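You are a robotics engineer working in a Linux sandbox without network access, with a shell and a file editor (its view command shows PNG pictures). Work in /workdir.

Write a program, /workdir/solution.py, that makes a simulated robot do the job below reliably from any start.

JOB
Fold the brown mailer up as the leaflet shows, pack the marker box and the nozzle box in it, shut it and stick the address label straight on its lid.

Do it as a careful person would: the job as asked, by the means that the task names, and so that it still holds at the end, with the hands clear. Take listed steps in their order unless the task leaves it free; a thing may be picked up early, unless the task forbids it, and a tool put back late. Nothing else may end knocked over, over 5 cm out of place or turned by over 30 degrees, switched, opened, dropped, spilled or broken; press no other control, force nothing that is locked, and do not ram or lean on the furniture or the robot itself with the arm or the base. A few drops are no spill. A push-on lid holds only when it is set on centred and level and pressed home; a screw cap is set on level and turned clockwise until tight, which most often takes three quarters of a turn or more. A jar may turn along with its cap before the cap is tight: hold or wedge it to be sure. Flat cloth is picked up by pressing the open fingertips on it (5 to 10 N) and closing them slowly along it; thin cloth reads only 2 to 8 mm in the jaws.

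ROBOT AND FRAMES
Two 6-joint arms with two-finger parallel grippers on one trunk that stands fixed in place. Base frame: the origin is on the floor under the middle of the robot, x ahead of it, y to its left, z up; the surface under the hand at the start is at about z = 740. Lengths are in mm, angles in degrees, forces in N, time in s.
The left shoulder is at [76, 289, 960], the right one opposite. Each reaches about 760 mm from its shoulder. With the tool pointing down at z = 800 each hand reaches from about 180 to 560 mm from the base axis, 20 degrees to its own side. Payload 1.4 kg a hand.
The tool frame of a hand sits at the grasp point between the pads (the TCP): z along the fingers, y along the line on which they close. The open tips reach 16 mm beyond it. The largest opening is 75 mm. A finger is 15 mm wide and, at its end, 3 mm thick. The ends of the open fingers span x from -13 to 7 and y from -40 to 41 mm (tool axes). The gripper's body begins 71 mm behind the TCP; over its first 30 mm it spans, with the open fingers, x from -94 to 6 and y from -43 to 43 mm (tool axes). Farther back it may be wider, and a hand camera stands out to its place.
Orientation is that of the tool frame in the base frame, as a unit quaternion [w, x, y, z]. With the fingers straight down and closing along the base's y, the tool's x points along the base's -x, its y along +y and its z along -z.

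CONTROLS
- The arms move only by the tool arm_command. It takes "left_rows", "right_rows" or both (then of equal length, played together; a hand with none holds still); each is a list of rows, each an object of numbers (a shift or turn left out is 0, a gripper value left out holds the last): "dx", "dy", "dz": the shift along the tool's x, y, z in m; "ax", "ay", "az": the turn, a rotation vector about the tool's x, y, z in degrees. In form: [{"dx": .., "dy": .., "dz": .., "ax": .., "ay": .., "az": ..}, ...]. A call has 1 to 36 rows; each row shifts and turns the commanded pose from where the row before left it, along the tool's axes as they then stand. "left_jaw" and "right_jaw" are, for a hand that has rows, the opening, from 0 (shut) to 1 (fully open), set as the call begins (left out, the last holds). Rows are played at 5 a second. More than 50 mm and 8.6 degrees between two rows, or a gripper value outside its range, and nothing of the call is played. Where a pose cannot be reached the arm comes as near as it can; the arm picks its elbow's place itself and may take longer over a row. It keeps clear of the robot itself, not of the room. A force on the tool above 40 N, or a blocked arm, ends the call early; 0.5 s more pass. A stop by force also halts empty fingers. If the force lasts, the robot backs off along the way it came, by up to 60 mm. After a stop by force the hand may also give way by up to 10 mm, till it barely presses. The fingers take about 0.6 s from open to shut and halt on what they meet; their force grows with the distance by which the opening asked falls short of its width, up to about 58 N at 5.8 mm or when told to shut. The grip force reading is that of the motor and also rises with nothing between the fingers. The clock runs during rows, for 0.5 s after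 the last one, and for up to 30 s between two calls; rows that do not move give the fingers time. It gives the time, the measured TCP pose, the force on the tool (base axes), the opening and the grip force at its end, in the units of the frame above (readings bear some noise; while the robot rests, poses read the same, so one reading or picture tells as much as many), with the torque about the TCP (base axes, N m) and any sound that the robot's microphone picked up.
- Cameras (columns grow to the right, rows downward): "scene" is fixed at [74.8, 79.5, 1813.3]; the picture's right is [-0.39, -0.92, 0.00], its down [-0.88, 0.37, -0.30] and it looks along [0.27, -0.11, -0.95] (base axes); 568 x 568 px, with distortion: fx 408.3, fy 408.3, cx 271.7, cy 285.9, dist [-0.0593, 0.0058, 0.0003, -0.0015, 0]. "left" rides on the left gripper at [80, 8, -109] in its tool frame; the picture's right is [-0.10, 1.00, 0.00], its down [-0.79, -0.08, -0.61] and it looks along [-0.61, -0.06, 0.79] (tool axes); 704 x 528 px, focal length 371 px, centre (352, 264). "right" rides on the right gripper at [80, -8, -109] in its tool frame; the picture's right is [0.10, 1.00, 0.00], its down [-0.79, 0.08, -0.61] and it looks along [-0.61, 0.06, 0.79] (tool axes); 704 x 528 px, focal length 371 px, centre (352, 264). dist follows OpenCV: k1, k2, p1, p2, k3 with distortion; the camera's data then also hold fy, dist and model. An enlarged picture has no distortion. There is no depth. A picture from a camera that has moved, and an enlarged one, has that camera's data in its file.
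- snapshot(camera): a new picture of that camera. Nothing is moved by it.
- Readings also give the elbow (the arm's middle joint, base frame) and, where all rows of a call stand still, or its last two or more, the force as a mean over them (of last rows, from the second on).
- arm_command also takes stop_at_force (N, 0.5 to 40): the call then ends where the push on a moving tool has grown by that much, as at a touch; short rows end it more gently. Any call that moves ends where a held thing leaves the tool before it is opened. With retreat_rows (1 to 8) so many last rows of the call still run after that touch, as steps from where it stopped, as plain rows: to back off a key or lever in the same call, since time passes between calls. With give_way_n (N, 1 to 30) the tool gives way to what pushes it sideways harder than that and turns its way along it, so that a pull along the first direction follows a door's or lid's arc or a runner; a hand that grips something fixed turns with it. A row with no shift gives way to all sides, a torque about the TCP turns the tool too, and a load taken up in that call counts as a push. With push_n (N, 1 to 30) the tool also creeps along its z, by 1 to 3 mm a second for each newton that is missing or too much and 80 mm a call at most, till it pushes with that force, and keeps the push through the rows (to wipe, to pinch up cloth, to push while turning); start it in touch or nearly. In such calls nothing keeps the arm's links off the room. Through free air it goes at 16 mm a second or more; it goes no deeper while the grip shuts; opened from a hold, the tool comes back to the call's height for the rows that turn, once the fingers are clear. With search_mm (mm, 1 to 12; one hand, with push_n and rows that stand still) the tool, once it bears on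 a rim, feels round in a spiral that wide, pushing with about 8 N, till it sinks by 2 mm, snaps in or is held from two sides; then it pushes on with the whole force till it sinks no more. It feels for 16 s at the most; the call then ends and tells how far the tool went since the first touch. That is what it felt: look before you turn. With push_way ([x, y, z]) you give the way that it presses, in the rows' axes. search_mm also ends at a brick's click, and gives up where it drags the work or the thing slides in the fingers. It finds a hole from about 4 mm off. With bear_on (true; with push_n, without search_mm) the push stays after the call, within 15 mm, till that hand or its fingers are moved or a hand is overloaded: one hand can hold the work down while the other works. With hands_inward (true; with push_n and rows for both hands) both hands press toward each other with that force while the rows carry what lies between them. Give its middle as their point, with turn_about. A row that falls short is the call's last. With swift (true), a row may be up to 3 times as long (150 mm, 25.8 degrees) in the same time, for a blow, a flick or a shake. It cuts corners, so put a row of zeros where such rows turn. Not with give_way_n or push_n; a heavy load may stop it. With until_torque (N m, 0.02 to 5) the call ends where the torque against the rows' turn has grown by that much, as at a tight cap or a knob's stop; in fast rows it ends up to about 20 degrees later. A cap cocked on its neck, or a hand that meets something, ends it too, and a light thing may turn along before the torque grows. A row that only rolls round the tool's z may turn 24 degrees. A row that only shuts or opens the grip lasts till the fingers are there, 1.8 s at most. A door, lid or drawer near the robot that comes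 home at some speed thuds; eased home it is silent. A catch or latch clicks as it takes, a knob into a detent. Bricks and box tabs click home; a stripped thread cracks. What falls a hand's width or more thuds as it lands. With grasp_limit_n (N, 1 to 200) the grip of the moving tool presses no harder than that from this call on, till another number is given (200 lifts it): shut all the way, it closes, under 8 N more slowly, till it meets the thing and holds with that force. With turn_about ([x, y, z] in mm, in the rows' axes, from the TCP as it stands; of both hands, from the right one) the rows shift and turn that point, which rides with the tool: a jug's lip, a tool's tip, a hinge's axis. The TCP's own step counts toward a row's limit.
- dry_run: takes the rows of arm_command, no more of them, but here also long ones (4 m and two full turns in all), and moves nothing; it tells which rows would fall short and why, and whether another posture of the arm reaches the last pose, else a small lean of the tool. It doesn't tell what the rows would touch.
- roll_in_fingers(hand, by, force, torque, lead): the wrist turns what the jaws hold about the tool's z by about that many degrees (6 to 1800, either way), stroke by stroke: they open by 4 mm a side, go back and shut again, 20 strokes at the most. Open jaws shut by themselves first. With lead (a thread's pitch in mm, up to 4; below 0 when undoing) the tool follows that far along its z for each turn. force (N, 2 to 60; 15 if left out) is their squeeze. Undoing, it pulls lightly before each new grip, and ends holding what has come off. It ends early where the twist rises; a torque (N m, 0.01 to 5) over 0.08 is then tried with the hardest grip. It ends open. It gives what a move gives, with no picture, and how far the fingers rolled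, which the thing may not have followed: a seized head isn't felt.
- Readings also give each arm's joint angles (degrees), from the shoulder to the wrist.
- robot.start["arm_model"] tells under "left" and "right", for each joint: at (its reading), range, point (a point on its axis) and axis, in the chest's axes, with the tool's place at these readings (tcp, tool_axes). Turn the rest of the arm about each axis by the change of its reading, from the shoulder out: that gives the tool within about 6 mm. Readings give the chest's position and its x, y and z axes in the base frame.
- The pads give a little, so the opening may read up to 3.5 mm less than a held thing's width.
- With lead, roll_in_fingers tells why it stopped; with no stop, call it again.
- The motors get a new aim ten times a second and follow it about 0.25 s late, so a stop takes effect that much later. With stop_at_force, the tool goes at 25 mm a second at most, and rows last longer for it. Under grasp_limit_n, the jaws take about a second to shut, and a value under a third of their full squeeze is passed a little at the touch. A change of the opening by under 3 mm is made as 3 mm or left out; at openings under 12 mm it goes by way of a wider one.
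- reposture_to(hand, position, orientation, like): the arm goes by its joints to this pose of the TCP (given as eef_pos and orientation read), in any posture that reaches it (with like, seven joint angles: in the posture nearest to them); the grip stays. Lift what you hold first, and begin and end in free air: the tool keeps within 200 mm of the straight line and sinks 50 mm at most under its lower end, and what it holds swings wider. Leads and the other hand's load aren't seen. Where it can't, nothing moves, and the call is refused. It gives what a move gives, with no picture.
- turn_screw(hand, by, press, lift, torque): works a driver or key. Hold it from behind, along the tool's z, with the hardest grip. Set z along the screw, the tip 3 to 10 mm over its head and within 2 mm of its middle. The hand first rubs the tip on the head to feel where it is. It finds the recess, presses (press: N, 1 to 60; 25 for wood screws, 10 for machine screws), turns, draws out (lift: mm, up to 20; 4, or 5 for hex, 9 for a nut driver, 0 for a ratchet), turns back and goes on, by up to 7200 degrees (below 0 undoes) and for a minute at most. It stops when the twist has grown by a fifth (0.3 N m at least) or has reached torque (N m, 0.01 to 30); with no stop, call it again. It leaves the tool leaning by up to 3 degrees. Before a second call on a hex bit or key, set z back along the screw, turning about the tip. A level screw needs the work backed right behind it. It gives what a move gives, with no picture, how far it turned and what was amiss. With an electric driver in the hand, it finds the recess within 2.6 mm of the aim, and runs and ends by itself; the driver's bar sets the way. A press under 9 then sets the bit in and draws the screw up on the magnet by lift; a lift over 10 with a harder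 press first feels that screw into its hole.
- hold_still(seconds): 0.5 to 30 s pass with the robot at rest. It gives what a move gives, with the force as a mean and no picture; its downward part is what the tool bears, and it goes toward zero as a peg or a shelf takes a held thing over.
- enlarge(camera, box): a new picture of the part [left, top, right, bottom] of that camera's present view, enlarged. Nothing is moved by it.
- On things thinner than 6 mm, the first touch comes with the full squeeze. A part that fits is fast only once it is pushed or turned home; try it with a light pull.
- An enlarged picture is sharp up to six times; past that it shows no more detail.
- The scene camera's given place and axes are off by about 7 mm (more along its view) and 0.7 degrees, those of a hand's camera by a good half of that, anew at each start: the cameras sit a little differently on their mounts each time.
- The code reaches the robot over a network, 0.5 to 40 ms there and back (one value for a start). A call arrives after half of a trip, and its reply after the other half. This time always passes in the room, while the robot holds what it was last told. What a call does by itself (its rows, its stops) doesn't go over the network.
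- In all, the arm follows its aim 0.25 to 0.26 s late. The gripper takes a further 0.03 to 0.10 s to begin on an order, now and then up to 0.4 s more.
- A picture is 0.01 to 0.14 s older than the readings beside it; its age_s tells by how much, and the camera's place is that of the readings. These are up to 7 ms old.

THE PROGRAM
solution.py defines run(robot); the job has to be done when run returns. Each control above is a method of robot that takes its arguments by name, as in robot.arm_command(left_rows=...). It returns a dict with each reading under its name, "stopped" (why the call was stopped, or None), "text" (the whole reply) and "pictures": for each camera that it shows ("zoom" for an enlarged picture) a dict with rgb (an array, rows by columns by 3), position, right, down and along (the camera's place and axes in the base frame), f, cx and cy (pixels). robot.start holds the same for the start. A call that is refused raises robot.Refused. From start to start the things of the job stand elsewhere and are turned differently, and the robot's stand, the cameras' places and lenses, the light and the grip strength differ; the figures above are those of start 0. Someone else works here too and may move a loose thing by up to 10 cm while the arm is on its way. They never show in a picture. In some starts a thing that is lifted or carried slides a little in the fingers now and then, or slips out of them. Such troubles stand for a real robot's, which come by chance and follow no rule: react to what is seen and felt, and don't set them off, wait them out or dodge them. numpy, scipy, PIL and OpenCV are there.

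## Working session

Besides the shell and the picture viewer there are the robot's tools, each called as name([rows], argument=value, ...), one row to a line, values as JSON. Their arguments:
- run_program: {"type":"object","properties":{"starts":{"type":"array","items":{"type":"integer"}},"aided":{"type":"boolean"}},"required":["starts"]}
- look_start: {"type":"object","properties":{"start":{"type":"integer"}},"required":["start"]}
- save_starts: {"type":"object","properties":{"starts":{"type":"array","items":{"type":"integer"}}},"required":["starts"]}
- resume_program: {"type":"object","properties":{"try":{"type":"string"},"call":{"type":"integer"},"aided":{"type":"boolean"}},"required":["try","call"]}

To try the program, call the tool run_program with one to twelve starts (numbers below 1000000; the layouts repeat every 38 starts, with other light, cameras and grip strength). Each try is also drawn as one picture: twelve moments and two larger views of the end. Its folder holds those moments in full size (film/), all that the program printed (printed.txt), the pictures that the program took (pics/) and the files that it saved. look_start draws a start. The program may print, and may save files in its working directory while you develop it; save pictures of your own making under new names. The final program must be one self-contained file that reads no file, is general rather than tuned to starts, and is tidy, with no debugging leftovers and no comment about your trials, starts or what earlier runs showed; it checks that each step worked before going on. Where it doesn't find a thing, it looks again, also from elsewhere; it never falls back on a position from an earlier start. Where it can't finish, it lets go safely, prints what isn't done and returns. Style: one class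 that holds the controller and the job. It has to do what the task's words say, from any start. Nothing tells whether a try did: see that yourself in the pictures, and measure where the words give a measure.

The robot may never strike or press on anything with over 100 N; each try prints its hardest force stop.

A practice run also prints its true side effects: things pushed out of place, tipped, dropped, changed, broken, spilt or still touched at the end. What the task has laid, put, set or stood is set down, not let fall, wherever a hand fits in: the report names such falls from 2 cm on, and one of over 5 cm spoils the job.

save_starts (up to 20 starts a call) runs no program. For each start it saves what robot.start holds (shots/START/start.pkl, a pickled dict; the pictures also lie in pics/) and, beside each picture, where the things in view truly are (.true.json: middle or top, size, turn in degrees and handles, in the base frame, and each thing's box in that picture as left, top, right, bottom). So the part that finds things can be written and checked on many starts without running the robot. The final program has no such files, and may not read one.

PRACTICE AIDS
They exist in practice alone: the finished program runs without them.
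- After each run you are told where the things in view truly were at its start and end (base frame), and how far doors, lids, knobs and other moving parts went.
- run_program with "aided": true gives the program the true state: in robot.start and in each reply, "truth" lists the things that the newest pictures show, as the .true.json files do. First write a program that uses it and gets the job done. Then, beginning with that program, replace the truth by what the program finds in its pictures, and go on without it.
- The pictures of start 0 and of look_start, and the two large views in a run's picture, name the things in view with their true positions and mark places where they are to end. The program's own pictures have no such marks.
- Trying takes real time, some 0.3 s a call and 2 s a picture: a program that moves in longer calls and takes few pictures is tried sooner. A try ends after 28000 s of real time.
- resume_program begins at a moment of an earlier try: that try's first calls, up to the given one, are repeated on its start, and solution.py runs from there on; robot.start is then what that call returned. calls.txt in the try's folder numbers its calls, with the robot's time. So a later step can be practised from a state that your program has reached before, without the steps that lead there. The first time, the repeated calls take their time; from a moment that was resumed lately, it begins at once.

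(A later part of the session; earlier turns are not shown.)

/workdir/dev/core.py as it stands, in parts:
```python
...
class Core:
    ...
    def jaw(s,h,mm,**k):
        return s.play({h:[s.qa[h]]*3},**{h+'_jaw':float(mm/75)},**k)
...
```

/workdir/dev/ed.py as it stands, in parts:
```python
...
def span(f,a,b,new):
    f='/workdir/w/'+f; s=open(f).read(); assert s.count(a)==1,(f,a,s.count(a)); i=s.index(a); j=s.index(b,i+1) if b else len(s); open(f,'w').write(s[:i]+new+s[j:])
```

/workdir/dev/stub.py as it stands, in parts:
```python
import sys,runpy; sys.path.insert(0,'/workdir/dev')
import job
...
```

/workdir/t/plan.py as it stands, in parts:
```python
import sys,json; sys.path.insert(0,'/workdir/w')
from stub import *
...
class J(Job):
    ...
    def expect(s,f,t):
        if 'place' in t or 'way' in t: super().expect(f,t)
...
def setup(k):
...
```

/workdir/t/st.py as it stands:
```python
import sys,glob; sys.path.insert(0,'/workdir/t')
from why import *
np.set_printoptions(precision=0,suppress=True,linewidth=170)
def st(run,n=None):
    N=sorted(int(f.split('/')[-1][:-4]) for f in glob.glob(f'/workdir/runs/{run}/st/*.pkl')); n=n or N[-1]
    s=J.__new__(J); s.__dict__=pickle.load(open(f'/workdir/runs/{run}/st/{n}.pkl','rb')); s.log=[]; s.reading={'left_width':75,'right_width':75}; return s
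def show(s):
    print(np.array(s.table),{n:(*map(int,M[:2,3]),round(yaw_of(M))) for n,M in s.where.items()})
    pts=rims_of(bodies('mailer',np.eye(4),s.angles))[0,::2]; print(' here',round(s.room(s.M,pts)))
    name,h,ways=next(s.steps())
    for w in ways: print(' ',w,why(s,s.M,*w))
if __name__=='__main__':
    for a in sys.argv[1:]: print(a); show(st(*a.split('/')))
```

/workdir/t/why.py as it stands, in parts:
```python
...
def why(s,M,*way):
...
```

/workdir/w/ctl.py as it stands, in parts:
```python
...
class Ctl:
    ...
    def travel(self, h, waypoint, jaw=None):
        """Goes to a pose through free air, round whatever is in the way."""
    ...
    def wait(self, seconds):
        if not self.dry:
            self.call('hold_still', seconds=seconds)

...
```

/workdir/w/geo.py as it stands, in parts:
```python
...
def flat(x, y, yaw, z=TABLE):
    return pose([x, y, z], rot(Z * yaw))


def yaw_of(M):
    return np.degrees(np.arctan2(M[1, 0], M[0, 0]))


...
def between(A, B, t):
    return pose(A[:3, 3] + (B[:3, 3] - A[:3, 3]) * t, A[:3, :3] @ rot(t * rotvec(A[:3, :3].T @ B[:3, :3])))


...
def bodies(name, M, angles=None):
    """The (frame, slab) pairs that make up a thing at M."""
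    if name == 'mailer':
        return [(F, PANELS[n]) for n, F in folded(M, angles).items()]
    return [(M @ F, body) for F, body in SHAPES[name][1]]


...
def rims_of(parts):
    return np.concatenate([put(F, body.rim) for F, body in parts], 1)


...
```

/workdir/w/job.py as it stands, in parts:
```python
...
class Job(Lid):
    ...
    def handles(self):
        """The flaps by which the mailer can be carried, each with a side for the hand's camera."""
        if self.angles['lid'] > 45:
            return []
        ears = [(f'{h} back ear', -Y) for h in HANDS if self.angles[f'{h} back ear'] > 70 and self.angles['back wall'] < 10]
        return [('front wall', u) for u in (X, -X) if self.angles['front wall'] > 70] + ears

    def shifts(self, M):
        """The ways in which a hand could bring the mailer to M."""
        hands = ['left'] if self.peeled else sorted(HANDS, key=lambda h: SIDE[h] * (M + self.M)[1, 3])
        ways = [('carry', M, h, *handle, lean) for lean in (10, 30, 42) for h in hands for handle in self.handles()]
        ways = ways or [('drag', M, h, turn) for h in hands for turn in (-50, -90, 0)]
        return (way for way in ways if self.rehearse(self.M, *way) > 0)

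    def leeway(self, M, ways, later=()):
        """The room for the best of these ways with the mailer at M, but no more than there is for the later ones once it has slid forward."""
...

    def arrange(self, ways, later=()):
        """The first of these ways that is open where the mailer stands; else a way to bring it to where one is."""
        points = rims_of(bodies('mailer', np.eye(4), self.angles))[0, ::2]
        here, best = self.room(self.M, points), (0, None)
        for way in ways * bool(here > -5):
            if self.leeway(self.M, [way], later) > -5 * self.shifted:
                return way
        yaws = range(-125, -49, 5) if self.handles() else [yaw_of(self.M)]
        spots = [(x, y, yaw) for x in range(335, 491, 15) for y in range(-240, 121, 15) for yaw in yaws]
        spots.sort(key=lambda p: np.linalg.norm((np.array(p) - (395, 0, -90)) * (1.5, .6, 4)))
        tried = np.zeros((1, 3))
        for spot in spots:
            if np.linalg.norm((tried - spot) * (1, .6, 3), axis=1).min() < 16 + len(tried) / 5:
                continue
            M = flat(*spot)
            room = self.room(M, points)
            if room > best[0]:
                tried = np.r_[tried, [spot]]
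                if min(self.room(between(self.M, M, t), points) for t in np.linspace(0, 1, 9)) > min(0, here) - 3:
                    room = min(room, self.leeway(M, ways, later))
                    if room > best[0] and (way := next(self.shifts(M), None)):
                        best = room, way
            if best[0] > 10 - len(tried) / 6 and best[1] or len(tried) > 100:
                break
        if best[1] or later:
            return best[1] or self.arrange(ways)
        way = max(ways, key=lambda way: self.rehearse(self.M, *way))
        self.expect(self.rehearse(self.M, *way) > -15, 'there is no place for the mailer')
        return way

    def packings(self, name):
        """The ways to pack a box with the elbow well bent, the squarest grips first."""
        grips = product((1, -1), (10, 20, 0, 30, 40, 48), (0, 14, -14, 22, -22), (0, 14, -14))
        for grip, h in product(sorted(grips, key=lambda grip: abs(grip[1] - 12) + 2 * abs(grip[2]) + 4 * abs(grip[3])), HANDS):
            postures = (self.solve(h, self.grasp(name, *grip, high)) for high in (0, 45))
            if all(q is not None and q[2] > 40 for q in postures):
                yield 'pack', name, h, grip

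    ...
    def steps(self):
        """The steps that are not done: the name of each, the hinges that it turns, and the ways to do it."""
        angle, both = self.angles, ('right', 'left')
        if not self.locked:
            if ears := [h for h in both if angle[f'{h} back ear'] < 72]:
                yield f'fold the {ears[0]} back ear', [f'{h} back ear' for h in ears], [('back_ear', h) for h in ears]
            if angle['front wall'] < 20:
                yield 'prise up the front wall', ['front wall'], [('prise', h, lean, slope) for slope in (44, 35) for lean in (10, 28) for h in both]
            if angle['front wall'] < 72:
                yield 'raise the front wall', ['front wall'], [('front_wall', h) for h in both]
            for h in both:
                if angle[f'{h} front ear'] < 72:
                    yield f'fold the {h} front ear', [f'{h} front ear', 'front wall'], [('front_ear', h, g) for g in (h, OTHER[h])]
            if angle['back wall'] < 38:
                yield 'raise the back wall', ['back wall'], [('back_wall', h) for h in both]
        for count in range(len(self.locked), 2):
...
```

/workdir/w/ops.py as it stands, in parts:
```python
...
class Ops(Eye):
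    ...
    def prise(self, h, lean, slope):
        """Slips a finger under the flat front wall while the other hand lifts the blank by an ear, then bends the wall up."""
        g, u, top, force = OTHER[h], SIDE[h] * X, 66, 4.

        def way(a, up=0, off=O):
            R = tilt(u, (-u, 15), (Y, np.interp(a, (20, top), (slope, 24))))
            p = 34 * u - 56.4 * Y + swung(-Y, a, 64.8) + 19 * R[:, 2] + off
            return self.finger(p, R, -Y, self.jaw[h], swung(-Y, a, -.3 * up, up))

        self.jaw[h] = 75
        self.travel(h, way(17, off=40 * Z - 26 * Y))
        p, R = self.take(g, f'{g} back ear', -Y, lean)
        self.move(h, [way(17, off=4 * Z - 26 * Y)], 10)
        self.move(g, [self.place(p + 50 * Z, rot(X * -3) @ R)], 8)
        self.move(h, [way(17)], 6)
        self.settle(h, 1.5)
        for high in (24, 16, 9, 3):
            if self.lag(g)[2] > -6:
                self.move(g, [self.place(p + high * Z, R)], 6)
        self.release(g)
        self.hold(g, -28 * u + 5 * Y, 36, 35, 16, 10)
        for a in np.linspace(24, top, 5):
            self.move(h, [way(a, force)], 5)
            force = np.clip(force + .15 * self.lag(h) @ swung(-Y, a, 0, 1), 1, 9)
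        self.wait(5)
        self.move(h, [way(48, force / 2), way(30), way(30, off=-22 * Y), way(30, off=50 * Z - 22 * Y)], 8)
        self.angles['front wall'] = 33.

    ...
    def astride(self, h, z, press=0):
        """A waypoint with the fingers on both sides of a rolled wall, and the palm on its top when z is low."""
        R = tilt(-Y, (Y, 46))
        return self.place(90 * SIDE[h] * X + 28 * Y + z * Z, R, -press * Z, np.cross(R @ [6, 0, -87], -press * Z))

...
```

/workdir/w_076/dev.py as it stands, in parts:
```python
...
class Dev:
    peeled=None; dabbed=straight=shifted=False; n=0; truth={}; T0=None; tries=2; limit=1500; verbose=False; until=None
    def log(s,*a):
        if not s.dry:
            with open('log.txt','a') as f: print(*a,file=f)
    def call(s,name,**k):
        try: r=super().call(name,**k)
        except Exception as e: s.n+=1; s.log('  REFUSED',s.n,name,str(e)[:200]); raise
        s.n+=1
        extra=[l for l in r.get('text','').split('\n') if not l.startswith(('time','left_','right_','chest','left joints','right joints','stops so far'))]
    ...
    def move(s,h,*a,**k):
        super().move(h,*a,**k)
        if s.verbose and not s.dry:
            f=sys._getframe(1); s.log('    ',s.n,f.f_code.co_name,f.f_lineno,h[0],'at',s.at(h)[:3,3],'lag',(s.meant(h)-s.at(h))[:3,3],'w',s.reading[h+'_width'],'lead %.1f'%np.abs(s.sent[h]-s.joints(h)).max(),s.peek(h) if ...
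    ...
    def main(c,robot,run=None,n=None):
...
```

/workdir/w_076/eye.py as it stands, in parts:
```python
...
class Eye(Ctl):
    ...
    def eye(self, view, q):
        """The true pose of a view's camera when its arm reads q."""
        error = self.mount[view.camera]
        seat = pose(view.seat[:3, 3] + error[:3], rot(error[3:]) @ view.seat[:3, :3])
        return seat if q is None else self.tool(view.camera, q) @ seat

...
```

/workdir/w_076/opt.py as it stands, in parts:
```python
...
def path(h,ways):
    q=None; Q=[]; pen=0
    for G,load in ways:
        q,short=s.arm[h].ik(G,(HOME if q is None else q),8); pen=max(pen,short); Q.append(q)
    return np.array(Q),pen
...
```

```bash
cd /workdir; cat /tmp/p1.txt; cat > /tmp/c.py <<'EOF'
import sys; sys.path.insert(0,'/workdir/t')
from st import *
s=setup(32); s.angles.update({'left back ear':83,'right back ear':83})
for sp in ((365,-180,-105),(372,-180,-105)):
    for slope in (44,38,35,30,25):
        for h in HANDS:
            for lean in (10,28):
                w=('prise',h,lean,slope); r=why(s,flat(*sp),*w)
                if r[0]>-99: print(sp,w,r)
EOF
OPENBLAS_NUM_THREADS=1 timeout 500 python /tmp/c.py | cut -c1-200
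```

```text
(365, -180, -105) ('prise', 'left', 10, 44) (-34, ['-34.0 cmd platform prise:117 l', '-32.0 cmd platform prise:115 l', '-30.0 cmd platform prise:119 l'])
(365, -180, -105) ('prise', 'left', 28, 44) (-34, ['-34.0 cmd platform prise:117 l', '-32.0 cmd platform prise:115 l', '-30.0 cmd platform prise:119 l'])
(365, -180, -105) ('prise', 'right', 28, 44) (-32, ['-32.0 cmd platform prise:119 r', '-30.0 cmd platform prise:117 r', '-30.0 goal platform prise:119 r'])
(365, -180, -105) ('prise', 'left', 10, 38) (-26, ['-26.0 cmd platform prise:117 l', '-25.0 cmd platform prise:115 l', '-23.0 goal platform prise:115 l'])
(365, -180, -105) ('prise', 'left', 28, 38) (-26, ['-26.0 cmd platform prise:117 l', '-25.0 cmd platform prise:115 l', '-23.0 goal platform prise:115 l'])
(365, -180, -105) ('prise', 'right', 28, 38) (-22, ['-22.0 cmd platform prise:117 r', '-22.0 cmd platform prise:119 r', '-20.0 cmd platform prise:115 r'])
(365, -180, -105) ('prise', 'left', 10, 35) (-23, ['-23.0 cmd platform prise:117 l', '-22.0 cmd platform prise:115 l', '-20.0 goal platform prise:115 l'])
(365, -180, -105) ('prise', 'left', 28, 35) (-23, ['-23.0 cmd platform prise:117 l', '-22.0 cmd platform prise:115 l', '-20.0 goal platform prise:115 l'])
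(365, -180, -105) ('prise', 'right', 28, 35) (-19, ['-19.0 cmd platform prise:117 r', '-17.0 cmd platform prise:115 r', '-17.0 cmd platform prise:119 r'])
(365, -180, -105) ('prise', 'left', 10, 30) (-18, ['-18.0 cmd platform prise:117 l', '-16.0 cmd platform prise:115 l', '-14.0 goal platform prise:115 l'])
(365, -180, -105) ('prise', 'left', 28, 30) (-18, ['-18.0 cmd platform prise:117 l', '-16.0 cmd platform prise:115 l', '-14.0 goal platform prise:115 l'])
(365, -180, -105) ('prise', 'right', 28, 30) (-14, ['-14.0 cmd platform prise:117 r', '-12.0 cmd platform prise:115 r', '-11.0 goal platform prise:115 r'])
(365, -180, -105) ('prise', 'left', 10, 25) (-12, ['-12.0 cmd platform prise:117 l', '-10.0 cmd platform prise:115 l', '-8.0 goal platform prise:115 l'])
(365, -180, -105) ('prise', 'left', 28, 25) (-12, ['-12.0 cmd platform prise:117 l', '-10.0 cmd platform prise:115 l', '-8.0 goal platform prise:115 l'])
(365, -180, -105) ('prise', 'right', 28, 25) (-10, ['-10.0 cmd platform prise:117 r', '-8.0 cmd platform prise:115 r', '-6.0 goal platform prise:115 r'])
(372, -180, -105) ('prise', 'left', 10, 44) (-34, ['-34.0 cmd platform prise:117 l', '-27.0 goal platform prise:117 l', '-26.0 goal platform prise:119 l'])
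(372, -180, -105) ('prise', 'left', 28, 44) (-34, ['-34.0 cmd platform prise:117 l', '-27.0 goal platform prise:117 l', '-26.0 goal platform prise:119 l'])
(372, -180, -105) ('prise', 'right', 28, 44) (-31, ['-31.0 cmd platform prise:119 r', '-29.0 cmd platform prise:117 r', '-29.0 goal platform prise:119 r'])
(372, -180, -105) ('prise', 'left', 10, 38) (-20, ['-20.0 cmd platform prise:117 l', '-18.0 cmd platform prise:115 l', '-16.0 goal platform prise:115 l'])
(372, -180, -105) ('prise', 'left', 28, 38) (-20, ['-20.0 cmd platform prise:117 l', '-18.0 cmd platform prise:115 l', '-16.0 goal platform prise:115 l'])
(372, -180, -105) ('prise', 'right', 28, 38) (-22, ['-22.0 cmd platform prise:117 r', '-20.0 cmd platform prise:119 r', '-19.0 goal platform prise:117 r'])
(372, -180, -105) ('prise', 'left', 10, 35) (-16, ['-16.0 cmd platform prise:117 l', '-14.0 cmd platform prise:115 l', '-13.0 goal platform prise:115 l'])
(372, -180, -105) ('prise', 'left', 28, 35) (-16, ['-16.0 cmd platform prise:117 l', '-14.0 cmd platform prise:115 l', '-13.0 goal platform prise:115 l'])
(372, -180, -105) ('prise', 'right', 28, 35) (-18, ['-18.0 cmd platform prise:117 r', '-14.0 goal platform prise:117 r', '-13.0 goal platform prise:119 r'])
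(372, -180, -105) ('prise', 'left', 10, 30) (-11, ['-11.0 cmd platform prise:117 l', '-9.0 cmd platform prise:115 l', '-7.0 goal platform prise:115 l'])
(372, -180, -105) ('prise', 'left', 28, 30) (-11, ['-11.0 cmd platform prise:117 l', '-9.0 cmd platform prise:115 l', '-7.0 goal platform prise:115 l'])
(372, -180, -105) ('prise', 'right', 28, 30) (-8, ['-8.0 cmd platform prise:117 r', '-5.0 cmd platform prise:115 r', '-4.0 goal platform prise:115 r'])
(372, -180, -105) ('prise', 'left', 10, 25) (-5, ['-6.0 cmd arm hold:33 r 2 28', '-5.0 cmd platform prise:117 l', '-3.0 cmd platform prise:115 l'])
(372, -180, -105) ('prise', 'left', 28, 25) (-5, ['-6.0 cmd arm hold:33 r 2 28', '-5.0 cmd platform prise:117 l', '-3.0 cmd platform prise:115 l'])
(372, -180, -105) ('prise', 'right', 28, 25) (-3, ['-3.0 cmd platform prise:117 r', '-2.0 goal arm prise:127 r 20 0', '-2.0 goal arm prise:127 r 20 0'])
```

```bash
cd /workdir; cat /tmp/p1.txt; cat > /tmp/e.py <<'EOF'
import sys; sys.path.insert(0,'/workdir/dev'); from ed import *
sub('job.py',"for slope in (44, 35)","for slope in (44, 28)")
sub('ops.py',"""        self.jaw[h] = 75
        self.travel(h, way(17, off=40 * Z - 26 * Y))""","""        if self.dry and slope < 40:
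            self.dry.room = -6                                   # the wall rests less surely on a steep finger: a last resort
        self.jaw[h] = 75
        self.travel(h, way(17, off=40 * Z - 26 * Y))""")
span('job.py',"    def arrange(self, ways, later=()):","    def packings(self",'''    def arrange(self, ways, later=()):
        """The first of these ways that is open where the mailer stands; else a way to bring it to where there is more room."""
        points = rims_of(bodies('mailer', np.eye(4), self.angles))[0, ::2]
        here, best = self.room(self.M, points), (-14, None)
        for way in ways:
            room = self.leeway(self.M, [way], later)
            if here > -5 and room > -5 * self.shifted:
                return way
            best = max(best, (min(room + 4, 0), way), key=lambda option: option[0])
        yaws = range(-125, -49, 5) if self.handles() else [yaw_of(self.M)]
        spots = [(x, y, yaw) for x in range(335, 491, 15) for y in range(-240, 121, 15) for yaw in yaws]
        spots.sort(key=lambda p: np.linalg.norm((np.array(p) - (395, 0, -90)) * (1.5, .6, 4)))
        tried = np.zeros((1, 3))
        for spot in spots:
            if np.linalg.norm((tried - spot) * (1, .6, 3), axis=1).min() < 16 + len(tried) / 5:
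                continue
            M = flat(*spot)
            room = self.room(M, points)
            if room > max(best[0], -3):
                tried = np.r_[tried, [spot]]
                if min(self.room(between(self.M, M, t), points) for t in np.linspace(0, 1, 9)) > min(0, here) - 3:
                    room = min(room, self.leeway(M, ways, later))
                    if room > best[0] and (way := next(self.shifts(M), None)):
                        best = room, way
            if best[0] > max(0, 10 - len(tried) / 6) or len(tried) > 100:
                break
        if later and best[0] < -5:
            return self.arrange(ways)
        self.expect(best[1], 'there is no place for the mailer')
        return best[1]

''')
EOF
python /tmp/e.py; pkill -f plan.py; (OPENBLAS_NUM_THREADS=1 timeout 550 python t/plan.py 21 31 > /tmp/p1.txt 2>&1 &) ; OPENBLAS_NUM_THREADS=1 timeout 500 python t/plan.py 32; sleep 30; cat /tmp/p1.txt
```

```text
21 (368,-92,-80) [dr -50 380,-150,-80] be be [cr rbe10 425,-105,-115] p1 fw fe fe bw [cr fw10 395,-60,-85] sw sw p p [cr fw10 395,0,-90] w w c [cl fw10 425,0,-65] s1 l1 d 87s
32 (284,-226,-83) be1 [cr lbe10 335,-120,-115] be [cr rbe10 380,-150,-105] p5 fw1 fe fe bw [cr fw10 365,-120,-90] sw [cr fw10 395,0,-90] sw p p w [cl fw10 380,0,-80] w c [cr fw10 395,-15,-75] s l1 d 111s
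21 (368,-92,-80) [dr -50 380,-150,-80] be be [cr rbe10 425,-105,-115] p1 fw fe fe bw [cr fw10 395,-60,-85] sw sw p p [cr fw10 395,0,-90] w w c [cl fw10 425,0,-65] s1 l1 d 100s
```

```bash
cd /workdir; cat /tmp/p1.txt; rm -rf /tmp/wsnap; mkdir /tmp/wsnap; cp -r w /tmp/wsnap/; sed 's#/workdir/w#/tmp/wsnap/w#' t/plan.py > /tmp/wsnap/plan.py; (OPENBLAS_NUM_THREADS=1 nohup nice python /tmp/wsnap/plan.py $(seq 0 37) > /tmp/plan_all.txt 2>&1 &); cat > solution.py <<'EOF'
import os; os.environ['OPENBLAS_NUM_THREADS']='1'
import sys; sys.path.insert(0,'/workdir/w')
from job import *
from dev import *
cv2.setNumThreads(1)
class J(Dev,Job): verbose=True; limit=3900; until='second side'; tries=3; spy=('roll','latch','lock','gather')
def run(robot):
    J.main(robot,'076_start44',391)
EOF
sed -i 's/peeled=None; dabbed/share=1; peeled=None; dabbed/' w/dev.py
```

```text
21 (368,-92,-80) [dr -50 380,-150,-80] be be [cr rbe10 425,-105,-115] p1 fw fe fe bw [cr fw10 395,-60,-85] sw sw p p [cr fw10 395,0,-90] w w c [cl fw10 425,0,-65] s1 l1 d 100s
31 (325,-120,-73) be [cr rbe10 335,-120,-85] be [cr rbe10 425,-120,-85] p1 fw fe [cr fw10 380,-105,-95] fe bw sw [cr fw10 395,0,-90] sw p p w [cl fw10 380,0,-80] w c [cr fw10 395,-15,-75] s l5 d 51s
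```

resume_program(try="076_start44", call=391, aided=true)

```text
start 44: the program ran to its end; ended at 787 s after 63 calls; force stops 0; side effects: none; picture: runs/077_start44/film.png
truly, at the start (base frame, mm): brown mailer middle [455.0, -174.0, 741.0], turned -108.0 degrees; marker box middle [460.0, 273.0, 758.0], turned -139.0 degrees; brown mailer inside top [459.0, -176.0, 743.0], turned -108.0 degrees; nozzle box middle [397.0, 218.0, 758.0], turned -139.0 degrees; address label middle [506.0, -484.0, 815.0], turned -69.0 degrees; brown mailer left front ear middle [408.0, -38.0, 741.0], turned to -0.0 degrees (shut 90.0, open 0.0); web order board middle [422.0, 253.0, 744.0], turned -139.0 degrees; brown mailer right front ear middle [336.0, -256.0, 741.0], turned to -0.0 degrees (shut 90.0, open 0.0); brown mailer front wall middle [371.0, -146.0, 741.0], turned to 0.0 degrees (shut 90.0, open 0.0); brown mailer left inner wall middle [517.0, 13.0, 741.0], turned to 0.0 degrees (shut 90.0, open 0.0); brown mailer left wall top middle [506.0, -21.0, 741.0], turned to 0.0 degrees (shut 90.0, open 0.0); brown mailer left outer wall middle [495.0, -55.0, 741.0], turned to -0.0 degrees (shut 90.0, open 0.0); brown mailer right outer wall middle [416.0, -294.0, 741.0], turned to -0.0 degrees (shut 90.0, open 0.0); brown mailer right wall top middle [404.0, -328.0, 741.0], turned to 0.0 degrees (shut 90.0, open 0.0); brown mailer right inner wall middle [393.0, -361.0, 741.0], turned to 0.0 degrees (shut 90.0, open 0.0); brown mailer right back ear middle [502.0, -311.0, 741.0], turned to 0.0 degrees (shut 90.0, open 0.0)
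truly, at the end (base frame, mm): brown mailer middle [430.0, -127.0, 741.0], turned -89.0 degrees; marker box middle [460.0, 273.0, 758.0], turned -139.0 degrees; brown mailer inside top [434.0, -127.0, 743.0], turned -89.0 degrees; nozzle box middle [397.0, 218.0, 758.0], turned -139.0 degrees; address label middle [506.0, -484.0, 815.0], turned -69.0 degrees; brown mailer right inner wall middle [433.0, -324.0, 742.0], turned to 0.6 degrees (shut 90.0, open 0.0); brown mailer right lid wing middle [490.0, -232.0, 862.0], turned to 1.0 degrees (shut 90.0, open 0.0); brown mailer right wall top middle [433.0, -289.0, 742.0], turned to -0.4 degrees (shut 90.0, open 0.0); brown mailer right front ear middle [399.0, -219.0, 774.0], turned to 85.9 degrees (shut 90.0, open 0.0); brown mailer right outer wall middle [432.0, -253.0, 742.0], turned to 0.1 degrees (shut 90.0, open 0.0); brown mailer right back ear middle [463.0, -219.0, 773.0], turned to 84.1 degrees (shut 90.0, open 0.0); label feeder middle [543.0, -469.0, 777.0], turned -69.0 degrees; brown mailer front wall middle [372.0, -128.0, 774.0], turned to 87.9 degrees (shut 90.0, open 0.0); brown mailer tuck flap middle [490.0, -126.0, 945.0], turned to 0.1 degrees (shut 90.0, open 0.0); brown mailer lid middle [488.0, -126.0, 861.0], turned to -0.9 degrees (shut 90.0, open 0.0); brown mailer back wall middle [487.0, -126.0, 774.0], turned to 89.6 degrees (shut 90.0, open 0.0)
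truly, parts that move: brown mailer left front ear turns from 90 (shut) to 0 (open) degrees: -0 at the start, -9.5 to 149.7 on the way, 89.5 at the end; brown mailer right front ear turns from 90 (shut) to 0 (open) degrees: -0 at the start, -9.5 to 150.2 on the way, 85.9 at the end; brown mailer front wall turns from 90 (shut) to 0 (open) degrees: 0 at the start, 0 to 139.6 on the way, 87.9 at the end; brown mailer left inner wall turns from 90 (shut) to 0 (open) degrees: 0 at the start, 0 to 109.7 on the way, 99.3 at the end; brown mailer left wall top turns from 90 (shut) to 0 (open) degrees: 0 at the start, -0.6 to 89 on the way, 80 at the end; brown mailer left outer wall turns from 90 (shut) to 0 (open) degrees: -0 at the start, -0.1 to 90.4 on the way, 89.6 at the end; brown mailer right outer wall turns from 90 (shut) to 0 (open) degrees: -0 at the start, -2.7 to 1.6 on the way, 0.1 at the end; brown mailer right wall top turns from 90 (shut) to 0 (open) degrees: 0 at the start, -0.7 to 0.7 on the way, -0.4 at the end
```

```bash
cd /workdir; cut -c1-220 runs/077_start44/log.txt | tail -60; ls runs/077_start44/pk
```

```text
== 392 lock the first side wall t=692 real=1 cpu=1
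  way side_wall left 0s
  look 395 swing sr moved 1 M(430,-139,-90) err (-0,0,0.5) 0.98/400 fw 77/82 0.2s
     396 swing 212 r at [89.8 60.5 33.9] lag [1.7 0.7 1.1] w 25.6 lead 0.8 
  grip 401 r 0 -> 2.0 
     402 swing 215 r at [91.1 34.1 26. ] lag [0.4 0.4 1.4] w 2.0 lead 1.0 
     404 bear 37 r at [91.9 32.9 63.7] lag [-0.4  1.6  1.7] w 2.0 lead 0.8 
     405 heave 270 l at [-235.8   24.9    3.6] lag [ 1.1 -0.9  2. ] w 0.0 lead 0.8 
     410 heave 272 l at [-221.3   20.3   18. ] lag [8.5 2.6 5.7] w 0.0 lead 1.2 
     411 bear 37 r at [92.6 38.5 30. ] lag [-1.  -4.  -2.6] w 2.0 lead 0.9 
     412 bear 37 r at [92.  32.8 23.9] lag [-0.5  1.6  3.5] w 2.0 lead 8.1 
     413 heave 275 l at [-154.7   12.    96.5] lag [ 0.9 -6.  -2.5] w 0.0 lead 1.1 
     414 heave 277 l at [-155.6   11.5   97.2] lag [-4.7 -5.5 -5.7] w 14.0 lead 1.3 
     415 heave 277 l at [-163.    11.2   94.5] lag [-5.8 -5.2 -6. ] w 31.8 lead 1.0 
     416 heave 277 l at [-170.7   11.1   91. ] lag [-6.5 -5.1 -5.6] w 49.8 lead 1.2 
     417 heave 278 l at [-74.5   5.7  79.1] lag [-2.8  0.3  0.1] w 49.8 lead 2.2 
     418 roll 293 l at [-69.9  11.9  51.2] lag [-2.7 -1.9 -1.5] w 50.0 lead 3.3 z51.2 | rbe=93 lwt=81 liw=28 lbe=89 low=86 lfe=89 M(7,-8,0;7.5,0)
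     420 roll 295 l at [-79.2  12.8  50.4] lag [-5.3 -0.8 -0.4] w 25.4 lead 2.1 z50.4 | rbe=93 lwt=83 lbe=89 liw=54 low=89 lfe=92 M(7,-8,0;7.5,0)
     423 roll 297 l at [-80.9  28.2  35.9] lag [-5.6 -2.2 -9.9] w 25.2 lead 1.9 z35.9 | rbe=91 lbe=89 lwt=89 low=89 lfe=90 [89.4 89.0 65.2 tab x57.9 z7.9] M(5,-5,0;4.5,0)
     425 latch 305 l at [-84.3  34.1  35.2] lag [ -5.7  -6.1 -16.2] w 17.2 lead 2.1 z35.2 | rbe=90 lbe=89 lwt=85 liw=79 low=90 lfe=90 [90.0 85.4 79.5 tab x69.3 z3.7] M(3,-2,0;2.5,0)
  grip 427 l 10.3 -> 12.6 z36.2 | rbe=89 lbe=89 lwt=72 liw=99 low=90 lfe=89 [90.3 72.3 99.6 tab x77.5 z3.5] M(3,-0,0;1.5,0)
     429 latch 307 l at [-86.4  34.4  29.5] lag [ -3.6  -6.4 -15.5] w 12.6 lead 8.4 z29.5 | rbe=88 lbe=90 lwt=71 liw=100 low=90 lfe=90 [90.4 71.8 100.3 tab x77.7 z3.5] M(3,-0,0;1.5,0)
     431 latch 305 l at [-85.1  31.7  18.1] lag [-4.9 -3.7  0.9] w 16.4 lead 1.4 z18.1 | lbe=89 rbe=88 low=89 liw=100 lwt=72 lfe=89 [89.4 72.0 100.8 tab x78.5 z3.7] M(2,-0,0;1.5,0)
  grip 433 l 9.8 -> 10.0 z18.6 | lbe=89 rbe=88 low=89 liw=109 lwt=69 lfe=89 [89.9 69.2 109.7 tab x85.6 z3.3] M(2,-0,1;1.5,0)
  >> 435 stopped in row 12 (left hand): the held thing left the tool; the commanded pose is now the measured one
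  >> 437 heard: click, click | stopped in row 6 (left hand): the arm was blocked; the commanded pose is now the measured one
  grip 438 l 16 -> 15.8 z15.3 | lbe=89 rbe=88 low=89 liw=99 lwt=80 lfe=89 [89.6 80.1 99.1 tab x85.6 z2.1] M(2,2,1;1.5,0)
     441 lock 329 l at [-89.9  24.7  14.9] lag [-0.2  3.3  7.1] w 15.8 lead 1.5 z14.9 | rbe=89 lbe=89 low=89 liw=99 lwt=80 lfe=89 [89.7 80.1 99.2 tab x85.7 z2.1] M(1,-1,1;2.5,0)
     443 lift 281 l at [-90.9  -6.8  63.2] lag [ 0.9  3.8 10.2] w 15.8 lead 1.8 
  grip 444 r 16.0 -> 16.0 
     445 lift 281 r at [91.3  1.3 74.7] lag [1.6 3.7 3.5] w 16.0 lead 1.2 
  grip 448 r 75 -> 75.0 
  grip 451 l 75 -> 75.0 
  look 453 step sr moved 19 M(426,-124,-89) err (-0,-0,0.3) 0.98/245 0.98/260 riw 0/0 rwt 0/0 row 0/0 bw 89/89 low 90/? lwt 88/? liw 88/? 1.0s
== 454 lock the second side wall t=787 real=276 cpu=3
STOP
419.jpg
421.jpg
424.jpg
426.jpg
428.jpg
430.jpg
432.jpg
434.jpg
439.jpg
442.jpg
```

```bash
cd /workdir; cat /tmp/plan_all.txt | cut -c1-230; cat > solution.py <<'EOF'
import os; os.environ['OPENBLAS_NUM_THREADS']='1'
import sys; sys.path.insert(0,'/workdir/w')
from job import *
from dev import *
cv2.setNumThreads(1)
class J(Dev,Job):
    verbose=True; limit=3900; until='pack'; tries=3; spy=('roll','lock','gather'); failed=()
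    def latch(s,h):
        if s.dry or h in s.failed: return Job.latch(s,h)
        s.failed+=(h,); s.heard=''; s.jaw[h]=17; s.move(h,[s.astride(h,22)]*2,12); s.wait(12)
def run(robot):
    J.main(robot,'076_start44',391)
EOF
```

```text
0 (382,-150,-122) be [cr rbe10 380,-90,-95] be [cr rbe10 425,-150,-90] p1 fw fe fe bw sw [cr fw10 395,0,-90] sw p p w w c [cl fw10 395,30,-75] s l5 d 72s
1 (477,57,-64) be1 [cl lbe10 410,-15,-90] be [cl lbe10 425,120,-90] p fw fe fe bw1 sw1 sw p p(10,0,-14) w [cl fw10 410,-15,-90] w c [cl fw10 425,75,-85] s1 l d 119s
2 (400,-154,-84) [dr -50 380,-165,-84] be1 [cr lbe10 335,-120,-90] be [cr lbe10 395,-165,-90] [cr rbe10 440,-210,-110] p1 fw1 fe [cr fw10 410,-165,-95] fe bw sw [cr fw10 380,-30,-80] sw p p [cr fw10 395,-30,-95] w [cr fw10 395,-30
3 (424,-50,-106) be1 [cr lbe30 395,15,-85] be [cr rbe10 425,-60,-110] p1 fw [cr fw10 395,-15,-95] fe fe bw sw [cl fw10 380,120,-90] sw p p w [cl fw10 395,0,-90] w c s l d 52s
4 (272,5,-93) be be [cr rbe10 425,-90,-75] p fw fe [cr fw10 395,-45,-95] fe bw sw [cr fw10 395,30,-90] sw p p w [cl fw10 395,-15,-85] w c [cl fw10 395,30,-75] s l5 d 65s
5 (365,-44,-100) be be [cr rbe10 425,-75,-85] p fw fe fe bw sw sw p p [cr fw10 395,0,-90] w w c [cl fw10 395,30,-75] s l5 d 74s
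6 (455,-174,-108) [dr -50 380,-135,-108] be [cr rbe10 395,-135,-95] be [cr rbe10 425,-120,-90] p1 fw fe fe bw [cr fw10 380,-120,-80] sw [cr fw10 395,0,-90] sw p p w w c [cr fw10 410,-15,-80] s l5 d 58s
7 (429,-138,-102) be [cr rbe10 380,-45,-95] be [cr rbe10 425,-105,-85] p1 fw fe [cr fw10 380,-45,-95] fe bw sw sw p p w w c [cr fw10 395,15,-85] s l d 96s
8 (418,-154,-105) be [cr rbe10 380,-105,-100] be [cr lbe10 425,-135,-90] p1 fw fe fe bw sw [cr fw10 395,0,-90] sw p p w w c [cr fw10 395,-15,-75] s l1 d 69s
9 (487,-97,-113) [dr -50 380,-45,-113] be be [cr rbe10 425,-120,-85] p1 fw fe [cr fw10 380,-45,-90] fe bw sw sw p p w w c [cr fw10 395,15,-85] s l d 104s
10 (368,-25,-88) be be [cr rbe10 425,-105,-85] p1 fw fe [cr fw10 395,-30,-95] fe bw sw [cl fw10 395,30,-90] sw p p w w c [cl fw10 395,30,-75] s l5 d 92s
11 (427,43,-113) be [cr rbe10 395,0,-90] be [cr rbe10 410,-75,-75] p fw fe [cr fw10 395,0,-90] fe bw sw [cl fw10 395,30,-90] sw p1 p w w c [cl fw10 395,30,-75] s l5 d 69s
12 (472,-11,-118) be [cr rbe10 395,0,-90] be [cr rbe10 425,-105,-90] p1 fw fe fe bw sw [cr fw10 395,0,-90] sw p p w w c s l d 44s
13 (287,113,-102) be be [cl lbe10 410,45,-105] p1 fw [cl fw10 380,45,-95] fe fe bw sw [cl fw10 395,90,-70] sw p p [cl fw10 395,0,-90] w [cr fw10 395,-15,-85] w c [cl fw10 395,30,-75] s l5 d 76s
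14 (368,-129,-77) be be [cr rbe10 425,-120,-90] p1 fw fe [cr fw10 395,-75,-90] fe bw sw [cr fw10 395,0,-90] sw p p w w c [cl fw10 395,30,-75] s l5 d 93s
15 (352,-96,-88) be be [cr lbe10 425,-120,-80] p fw fe [cr fw10 395,-60,-100] fe bw sw sw p p w [cr fw10 395,0,-90] w c s l d 43s
16 (282,-9,-119) be1 [cl lbe10 395,-45,-95] be [cr rbe10 425,-105,-90] p1 fw fe fe bw sw [cr fw10 395,30,-90] sw p1 p1 w [cl fw10 395,-15,-85] w c [cl fw10 395,30,-75] s l5 d 69s
17 (476,15,-119) be [cr rbe10 395,-105,-90] be [cr rbe10 440,-135,-90] p1 fw fe fe bw sw [cr fw10 395,0,-90] sw p p w w c s l d 44s
18 (278,24,-101) be be [cl lbe10 425,0,-70] p fw fe [cl fw10 395,0,-90] fe bw sw [cl fw10 395,90,-85] sw p1 p1 [cl fw10 395,0,-90] w [cr fw10 380,-45,-85] w c [cr fw10 395,30,-75] s l5 d 67s
19 (425,-7,-122) be [cr rbe10 395,0,-90] be [cr rbe10 425,-60,-90] p fw fe fe bw sw [cl fw10 395,60,-90] sw p p w [cl fw10 395,0,-90] w c s l d 46s
20 (431,-94,-68) be1 [cl lbe10 395,-30,-85] be [cr rbe10 425,-75,-110] p1 fw fe fe bw sw sw p p w [cr fw10 395,0,-90] w c [cl fw10 395,30,-75] s l5 d 73s
21 (368,-92,-80) [dr -50 380,-150,-80] be be [cr rbe10 425,-105,-115] p1 fw fe fe bw [cr fw10 395,-60,-85] sw sw p p [cr fw10 395,0,-90] w w c [cl fw10 425,0,-65] s1 l1 d 84s
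22 (467,-180,-100) [dr -50 380,-120,-100] be be [cr rbe10 425,-105,-115] p1 fw fe fe bw [cr fw10 395,-120,-95] sw sw p p [cr fw10 395,0,-90] w w c s l d 45s
23 (365,56,-93) be be [cr rbe10 425,-75,-80] p fw fe [cr fw10 395,0,-90] fe bw sw [cr fw10 395,-15,-95] sw p p w [cr fw10 395,0,-90] w c s l d 69s
24 (447,-25,-54) be1 [cl lbe10 395,0,-90] be [cr rbe10 425,-75,-80] p fw fe [cr fw10 395,0,-90] fe bw sw sw p p w w c s l d 77s
```

resume_program(try="076_start44", call=391, aided=true)

```text
start 44: the program ran to its end; ended at 981 s after 161 calls; force stops 0; side effects: none; picture: runs/078_start44/film.png
truly, at the start (base frame, mm): brown mailer middle [455.0, -174.0, 741.0], turned -108.0 degrees; marker box middle [460.0, 273.0, 758.0], turned -139.0 degrees; brown mailer inside top [459.0, -176.0, 743.0], turned -108.0 degrees; nozzle box middle [397.0, 218.0, 758.0], turned -139.0 degrees; address label middle [506.0, -484.0, 815.0], turned -69.0 degrees; brown mailer left front ear middle [408.0, -38.0, 741.0], turned to -0.0 degrees (shut 90.0, open 0.0); web order board middle [422.0, 253.0, 744.0], turned -139.0 degrees; brown mailer right front ear middle [336.0, -256.0, 741.0], turned to -0.0 degrees (shut 90.0, open 0.0); brown mailer front wall middle [371.0, -146.0, 741.0], turned to 0.0 degrees (shut 90.0, open 0.0); brown mailer left inner wall middle [517.0, 13.0, 741.0], turned to 0.0 degrees (shut 90.0, open 0.0); brown mailer left wall top middle [506.0, -21.0, 741.0], turned to 0.0 degrees (shut 90.0, open 0.0); brown mailer left outer wall middle [495.0, -55.0, 741.0], turned to -0.0 degrees (shut 90.0, open 0.0); brown mailer right outer wall middle [416.0, -294.0, 741.0], turned to -0.0 degrees (shut 90.0, open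 0.0); brown mailer right wall top middle [404.0, -328.0, 741.0], turned to 0.0 degrees (shut 90.0, open 0.0); brown mailer right inner wall middle [393.0, -361.0, 741.0], turned to 0.0 degrees (shut 90.0, open 0.0); brown mailer right back ear middle [502.0, -311.0, 741.0], turned to 0.0 degrees (shut 90.0, open 0.0)
truly, at the end (base frame, mm): brown mailer middle [419.0, -5.0, 741.0], turned -100.0 degrees; marker box middle [460.0, 273.0, 758.0], turned -139.0 degrees; brown mailer inside top [423.0, -6.0, 743.0], turned -100.0 degrees; nozzle box middle [397.0, 218.0, 758.0], turned -139.0 degrees; address label middle [506.0, -484.0, 815.0], turned -69.0 degrees; brown mailer right inner wall middle [384.0, -199.0, 742.0], turned to 0.5 degrees (shut 90.0, open 0.0); label feeder middle [543.0, -469.0, 777.0], turned -69.0 degrees; brown mailer right wall top middle [390.0, -164.0, 742.0], turned to -0.4 degrees (shut 90.0, open 0.0); brown mailer right outer wall middle [397.0, -129.0, 742.0], turned to 0.1 degrees (shut 90.0, open 0.0); brown mailer right front ear middle [368.0, -89.0, 776.0], turned to 85.8 degrees (shut 90.0, open 0.0); brown mailer right back ear middle [464.0, -109.0, 781.0], turned to 78.3 degrees (shut 90.0, open 0.0); brown mailer right lid wing middle [542.0, -135.0, 824.0], turned to 0.9 degrees (shut 90.0, open 0.0)
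truly, parts that move: brown mailer left front ear turns from 90 (shut) to 0 (open) degrees: -0 at the start, -0 to 145.4 on the way, 88.7 at the end; brown mailer right front ear turns from 90 (shut) to 0 (open) degrees: -0 at the start, -0 to 86.5 on the way, 85.8 at the end; brown mailer front wall turns from 90 (shut) to 0 (open) degrees: 0 at the start, 0 to 82.7 on the way, 82.5 at the end; brown mailer left inner wall turns from 90 (shut) to 0 (open) degrees: 0 at the start, 0 to 97.5 on the way, 53 at the end; brown mailer left wall top turns from 90 (shut) to 0 (open) degrees: 0 at the start, -0.6 to 88.7 on the way, 35.3 at the end; brown mailer left outer wall turns from 90 (shut) to 0 (open) degrees: -0 at the start, -0 to 90.4 on the way, 66.7 at the end; brown mailer right outer wall turns from 90 (shut) to 0 (open) degrees: -0 at the start, -0 to 0.4 on the way, 0.1 at the end; brown mailer right wall top turns from 90 (shut) to 0 (open) degrees: 0 at the start, -0.4 to 0 on the way, -0.4 at the end
```

```bash
cd /workdir; grep -vE "heave|bear|swing 2" runs/078_start44/log.txt | cut -c1-220 | tail -90
```

```text
  way side_wall left 0s
  look 395 swing sr moved 1 M(430,-139,-90) err (-0,0,0.5) 0.98/386 fw 77/82 0.3s
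  grip 401 r 0 -> 2.0 
     416 roll 293 l at [-72.    9.5  47.8] lag [-0.6  0.5  1.8] w 50.0 lead 3.2 z47.8 | rbe=92 lwt=68 liw=46 low=90 lbe=89 lfe=89 M(7,-9,0;5.5,0)
     418 roll 295 l at [-79.9   9.1  47. ] lag [-4.6  2.9  3. ] w 25.2 lead 2.3 z47.0 | rbe=92 lwt=85 liw=59 low=88 lbe=89 lfe=89 M(8,-9,0;5.5,0)
     421 roll 297 l at [-80.1  26.4  31.1] lag [-6.4 -0.4 -5.1] w 25.2 lead 1.4 z31.1 | rbe=90 lbe=89 liw=68 low=88 lwt=88 lfe=89 [88.9 88.7 68.9 tab x61.5 z6.6] M(5,-6,0;3.5,0)
     423 latch 10 l at [-82.9  31.1  31.2] lag [-7.1 -3.1 -9.2] w 18.4 lead 1.2 
  grip 425 l 16 -> 17.6 z31.1 | rbe=89 lbe=89 liw=82 low=89 lwt=84 lfe=89 [89.3 84.2 82.1 tab x70.9 z3.7] M(4,-4,0;1.5,0)
  !! 427 the left wall did not click home
  grip 428 l 70 -> 69.6 z31.0 | rbe=89 lbe=89 low=87 liw=65 lwt=73 lfe=89 [87.2 73.5 65.7 tab x44.7 z21.2] M(3,-3,0;1.5,0)
     430 lift 281 l at [-90.7  28.2 109.8] lag [ 0.7 -0.2  2.2] w 69.6 lead 0.9 
  PRINT Trouble while trying to lock the first side wall: the left wall did not click home.
  grip 431 r 16.0 -> 16.0 
     432 lift 281 r at [92.6  3.1 78.2] lag [ 1.3 -0.7 -0.2] w 16.0 lead 0.9 
  grip 434 l 75 -> 75.0 
  grip 436 r 75 -> 74.8 
  look 438 step sr moved 11 M(424,-140,-88) err (-1,1,-0.1) 0.67/177 0.81/231 riw 0/0 rwt 0/0 row 0/0 fw 77/82 bw 43/42 low 50/? lwt 40/? liw 64/? 1.1s
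== 439 lock the first side wall t=782 real=231 cpu=3
  way side_wall left 0s
  look 442 swing sr moved 1 M(424,-141,-88) err (-1,1,0.2) 0.82/273 fw 77/82 0.2s
  grip 447 r 0 -> 2.0 
     451 gather 287 l at [-99.4   7.4  63.7] lag [ 1.  -1.4 -0.5] w 75.0 lead 0.8 z63.7 | liw=49 lwt=53 low=58 rfe=86 lbe=87 M(-1,2,0;0.8,0)
     453 roll 293 l at [-74.6   7.6  52.5] lag [ 2.   2.4 -2.9] w 50.2 lead 2.7 z52.5 | liw=57 lwt=53 low=85 lfe=136 rfe=86 lbe=89 M(-1,2,0;0.8,0)
     455 roll 295 l at [-78.   16.2  62. ] lag [ -6.5  -4.2 -12. ] w 26.8 lead 2.5 z62.0 | lwt=15 liw=97 low=89 rfe=86 lbe=89 lfe=135 [89.8 15.8 97.5 tab x31.3 z47.3] M(2,6,0;-2.2,0)
     458 roll 297 l at [-81.1  38.2  61.7] lag [ -5.4 -12.2 -35.7] w 26.4 lead 4.2 z61.7 | rbe=79 lwt=22 liw=91 low=89 rfe=86 lbe=89 lfe=134 [89.8 22.2 91.6 tab x30.8 z46.5] M(-2,18,0;-9.2,0)
     460 latch 305 l at [-82.2  50.2  65. ] lag [ -7.8 -22.2 -46. ] w 16.4 lead 4.2 
  grip 461 l 10.3 -> 10.6 
  >> 462 stopped in row 15 (left hand): the arm was blocked; the commanded pose is now the measured one
     463 latch 305 l at [-81.2  54.6  63.6] lag [ -8.8 -26.6 -44.6] w 15.4 lead 6.1 
  grip 464 l 9.8 -> 10.4 
  >> 465 stopped in row 14 (left hand): the arm was blocked; the commanded pose is now the measured one
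     466 latch 305 l at [-80.5  55.3  63.6] lag [ -9.5 -27.3 -44.6] w 15.6 lead 5.7 
  grip 467 l 10.7 -> 11.6 
  >> 468 stopped in row 13 (left hand): the arm was blocked; the commanded pose is now the measured one
     469 latch 305 l at [-79.5  56.   63.9] lag [-10.5 -28.  -44.9] w 15.6 lead 5.6 
  grip 470 l 10 -> 10.6 
  >> 471 stopped in row 12 (left hand): the arm was blocked; the commanded pose is now the measured one
  grip 472 l 70 -> 69.8 z65.8 | rbe=78 liw=66 lwt=47 low=69 lbe=88 rfe=86 lfe=88 [69.5 47.4 66.4 tab x47.4 z64.7] M(1,21,0;-10.2,0)
     474 lift 281 l at [-84.8  57.4 139.5] lag [ 0.7  1.2 17.1] w 69.8 lead 2.5 
  PRINT Trouble while trying to lock the first side wall: the left arm was stopped: stopped in row 12 (left hand): the arm was blocked; the commanded pose is now the measured one.
     475 lift 281 l at [-83.7  22.4 188.1] lag [ 0.6 -0.8 15.8] w 69.8 lead 2.7 
  grip 476 r 16.0 -> 16.0 
     477 lift 281 r at [100.7   5.1  77.8] lag [-0.6 -0.8 -0.1] w 16.0 lead 1.0 
  grip 480 l 75 -> 74.8 
  grip 483 r 75 -> 75.0 
  look 485 step sr moved 38 M(442,-138,-98) err (-1,-1,0.4) 0.74/217 0.93/327 riw -1/0 rwt 0/0 row 0/0 rbe 85/78 fw 77/82 bw 43/42 low 50/? lwt 39/? liw 63/? 1.1s
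== 486 lock the first side wall t=867 real=438 cpu=6
  way carry (395,0,-90) right front wall [1. 0. 0.] 10 0s
  look 489 take sr moved 1 M(442,-139,-97) err (-1,-0,0.4) 0.86/373 fw 77/82 rbe 85/78 liw 63/52 0.2s
     490 take 47 r at [ 45.9 -67.6  40.9] lag [-0.9  1.9  1.4] w 28.4 lead 0.6 
  grip 492 r 0 -> 2.8 
     493 carry 59 r at [ 44.  -64.3  45.2] lag [ 1.  -1.4 -1.8] w 2.8 lead 0.6 
     494 carry 61 r at [ 44.8 -64.6  43.7] lag [ 0.3 -1.2 -0.3] w 2.8 lead 0.7 
  grip 495 r 24 -> 23.8 
     496 lift 281 r at [ 55.7 -77.2  95.7] lag [-0.9 -0.5  0.4] w 23.8 lead 0.8 
  grip 498 r 75 -> 75.0 
  look 500 step sr moved 3 M(396,-2,-90) err (0,-2,0.4) 0.84/284 rbe 85/78 0.2s
== 501 lock the first side wall t=889 real=483 cpu=7
  way side_wall left 0s
  look 504 swing sr moved 1 M(396,-2,-90) err (1,-1,0.4) 0.93/307 rbe 85/78 0.2s
  grip 510 r 0 -> 2.0 
     514 gather 287 l at [-100.3    5.8   62.7] lag [1.8 0.2 0.5] w 74.8 lead 0.8 z62.7 | liw=59 low=62 lfe=86 rfe=86 lbe=86 M(0,2,0;0.6,0)
     516 roll 293 l at [-71.    6.4  51.6] lag [-1.6  3.6 -1.9] w 50.0 lead 2.3 z51.6 | liw=68 low=89 rfe=86 lfe=145 lbe=89 [89.4 39.8 68.5 tab x27.1 z51.8] M(0,2,0;0.6,0)
     518 roll 295 l at [-76.3  20.3  63.3] lag [ -8.2  -8.3 -13.3] w 26.0 lead 2.4 z63.3 | lwt=31 liw=77 low=90 rfe=86 lbe=90 lfe=145 [90.4 31.1 77.7 tab x27.2 z50.7] M(4,9,0;-3.4,0)
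     521 roll 297 l at [-77.8  49.2  62. ] lag [ -8.7 -23.2 -36. ] w 25.8 lead 4.1 z62.0 | rbe=79 lwt=34 liw=74 low=90 rfe=86 lbe=90 lfe=144 [90.4 34.7 74.1 tab x26.9 z50.5] M(-1,19,0;-9.4,0)
     523 latch 305 l at [-79.5  61.5  65.2] lag [-10.5 -33.5 -46.2] w 15.6 lead 4.9 
  grip 524 l 10.3 -> 11.0 
     525 latch 307 l at [-83.  59.  54.] lag [ -7. -31. -40.] w 11.4 lead 16.3 
     526 latch 305 l at [-77.9  66.3  65.5] lag [-12.1 -38.3 -46.5] w 16.2 lead 5.2 
  grip 527 l 9.8 -> 10.4 
  >> 528 stopped in row 15 (left hand): the arm was blocked; the commanded pose is now the measured one
     529 latch 305 l at [-77.7  68.   64.9] lag [-12.3 -40.  -45.9] w 15.6 lead 7.6 
  grip 530 l 10.7 -> 10.6 
  >> 531 stopped in row 14 (left hand): the arm was blocked; the commanded pose is now the measured one
     532 latch 305 l at [-77.   68.5  64.7] lag [-13.  -40.5 -45.7] w 14.8 lead 7.8 
  grip 533 l 10 -> 10.0 
  >> 534 stopped in row 13 (left hand): the arm was blocked; the commanded pose is now the measured one
     535 latch 305 l at [-75.8  69.1  64.8] lag [-14.2 -41.1 -45.8] w 15.0 lead 8.3 
  grip 536 l 9.4 -> 10.2 
  >> 537 stopped in row 12 (left hand): the arm was blocked; the commanded pose is now the measured one
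  grip 538 l 70 -> 69.6 z65.6 | rbe=78 liw=67 lwt=47 lbe=87 low=66 lfe=89 [66.7 47.1 67.0 tab x50.6 z66.5] M(0,23,0;-10.4,0)
     540 lift 281 l at [-78.7  70.3 143.8] lag [-1.8  3.6 16.1] w 69.6 lead 2.6 
  PRINT Trouble while trying to lock the first side wall: the left arm was stopped: stopped in row 12 (left hand): the arm was blocked; the commanded pose is now the measured one.
     541 lift 281 l at [-77.3  32.4 192.1] lag [-2.5  2.7 13.5] w 69.6 lead 2.9 
  grip 542 r 16.0 -> 16.0 
     543 lift 281 r at [100.7   4.1  75.6] lag [-0.1  0.1  0.5] w 16.0 lead 0.9 
  grip 546 l 75 -> 74.4 
  grip 549 r 75 -> 74.8 
  look 551 step sr moved 39 M(415,-1,-100) err (-1,-1,0.1) 0.62/176 0.94/232 riw 0/0 rwt 0/0 row 1/0 rbe 85/78 bw 43/? low 51/? lwt 39/? liw 63/? 1.1s
== 552 GAVE UP t=980 real=728 cpu=10
```

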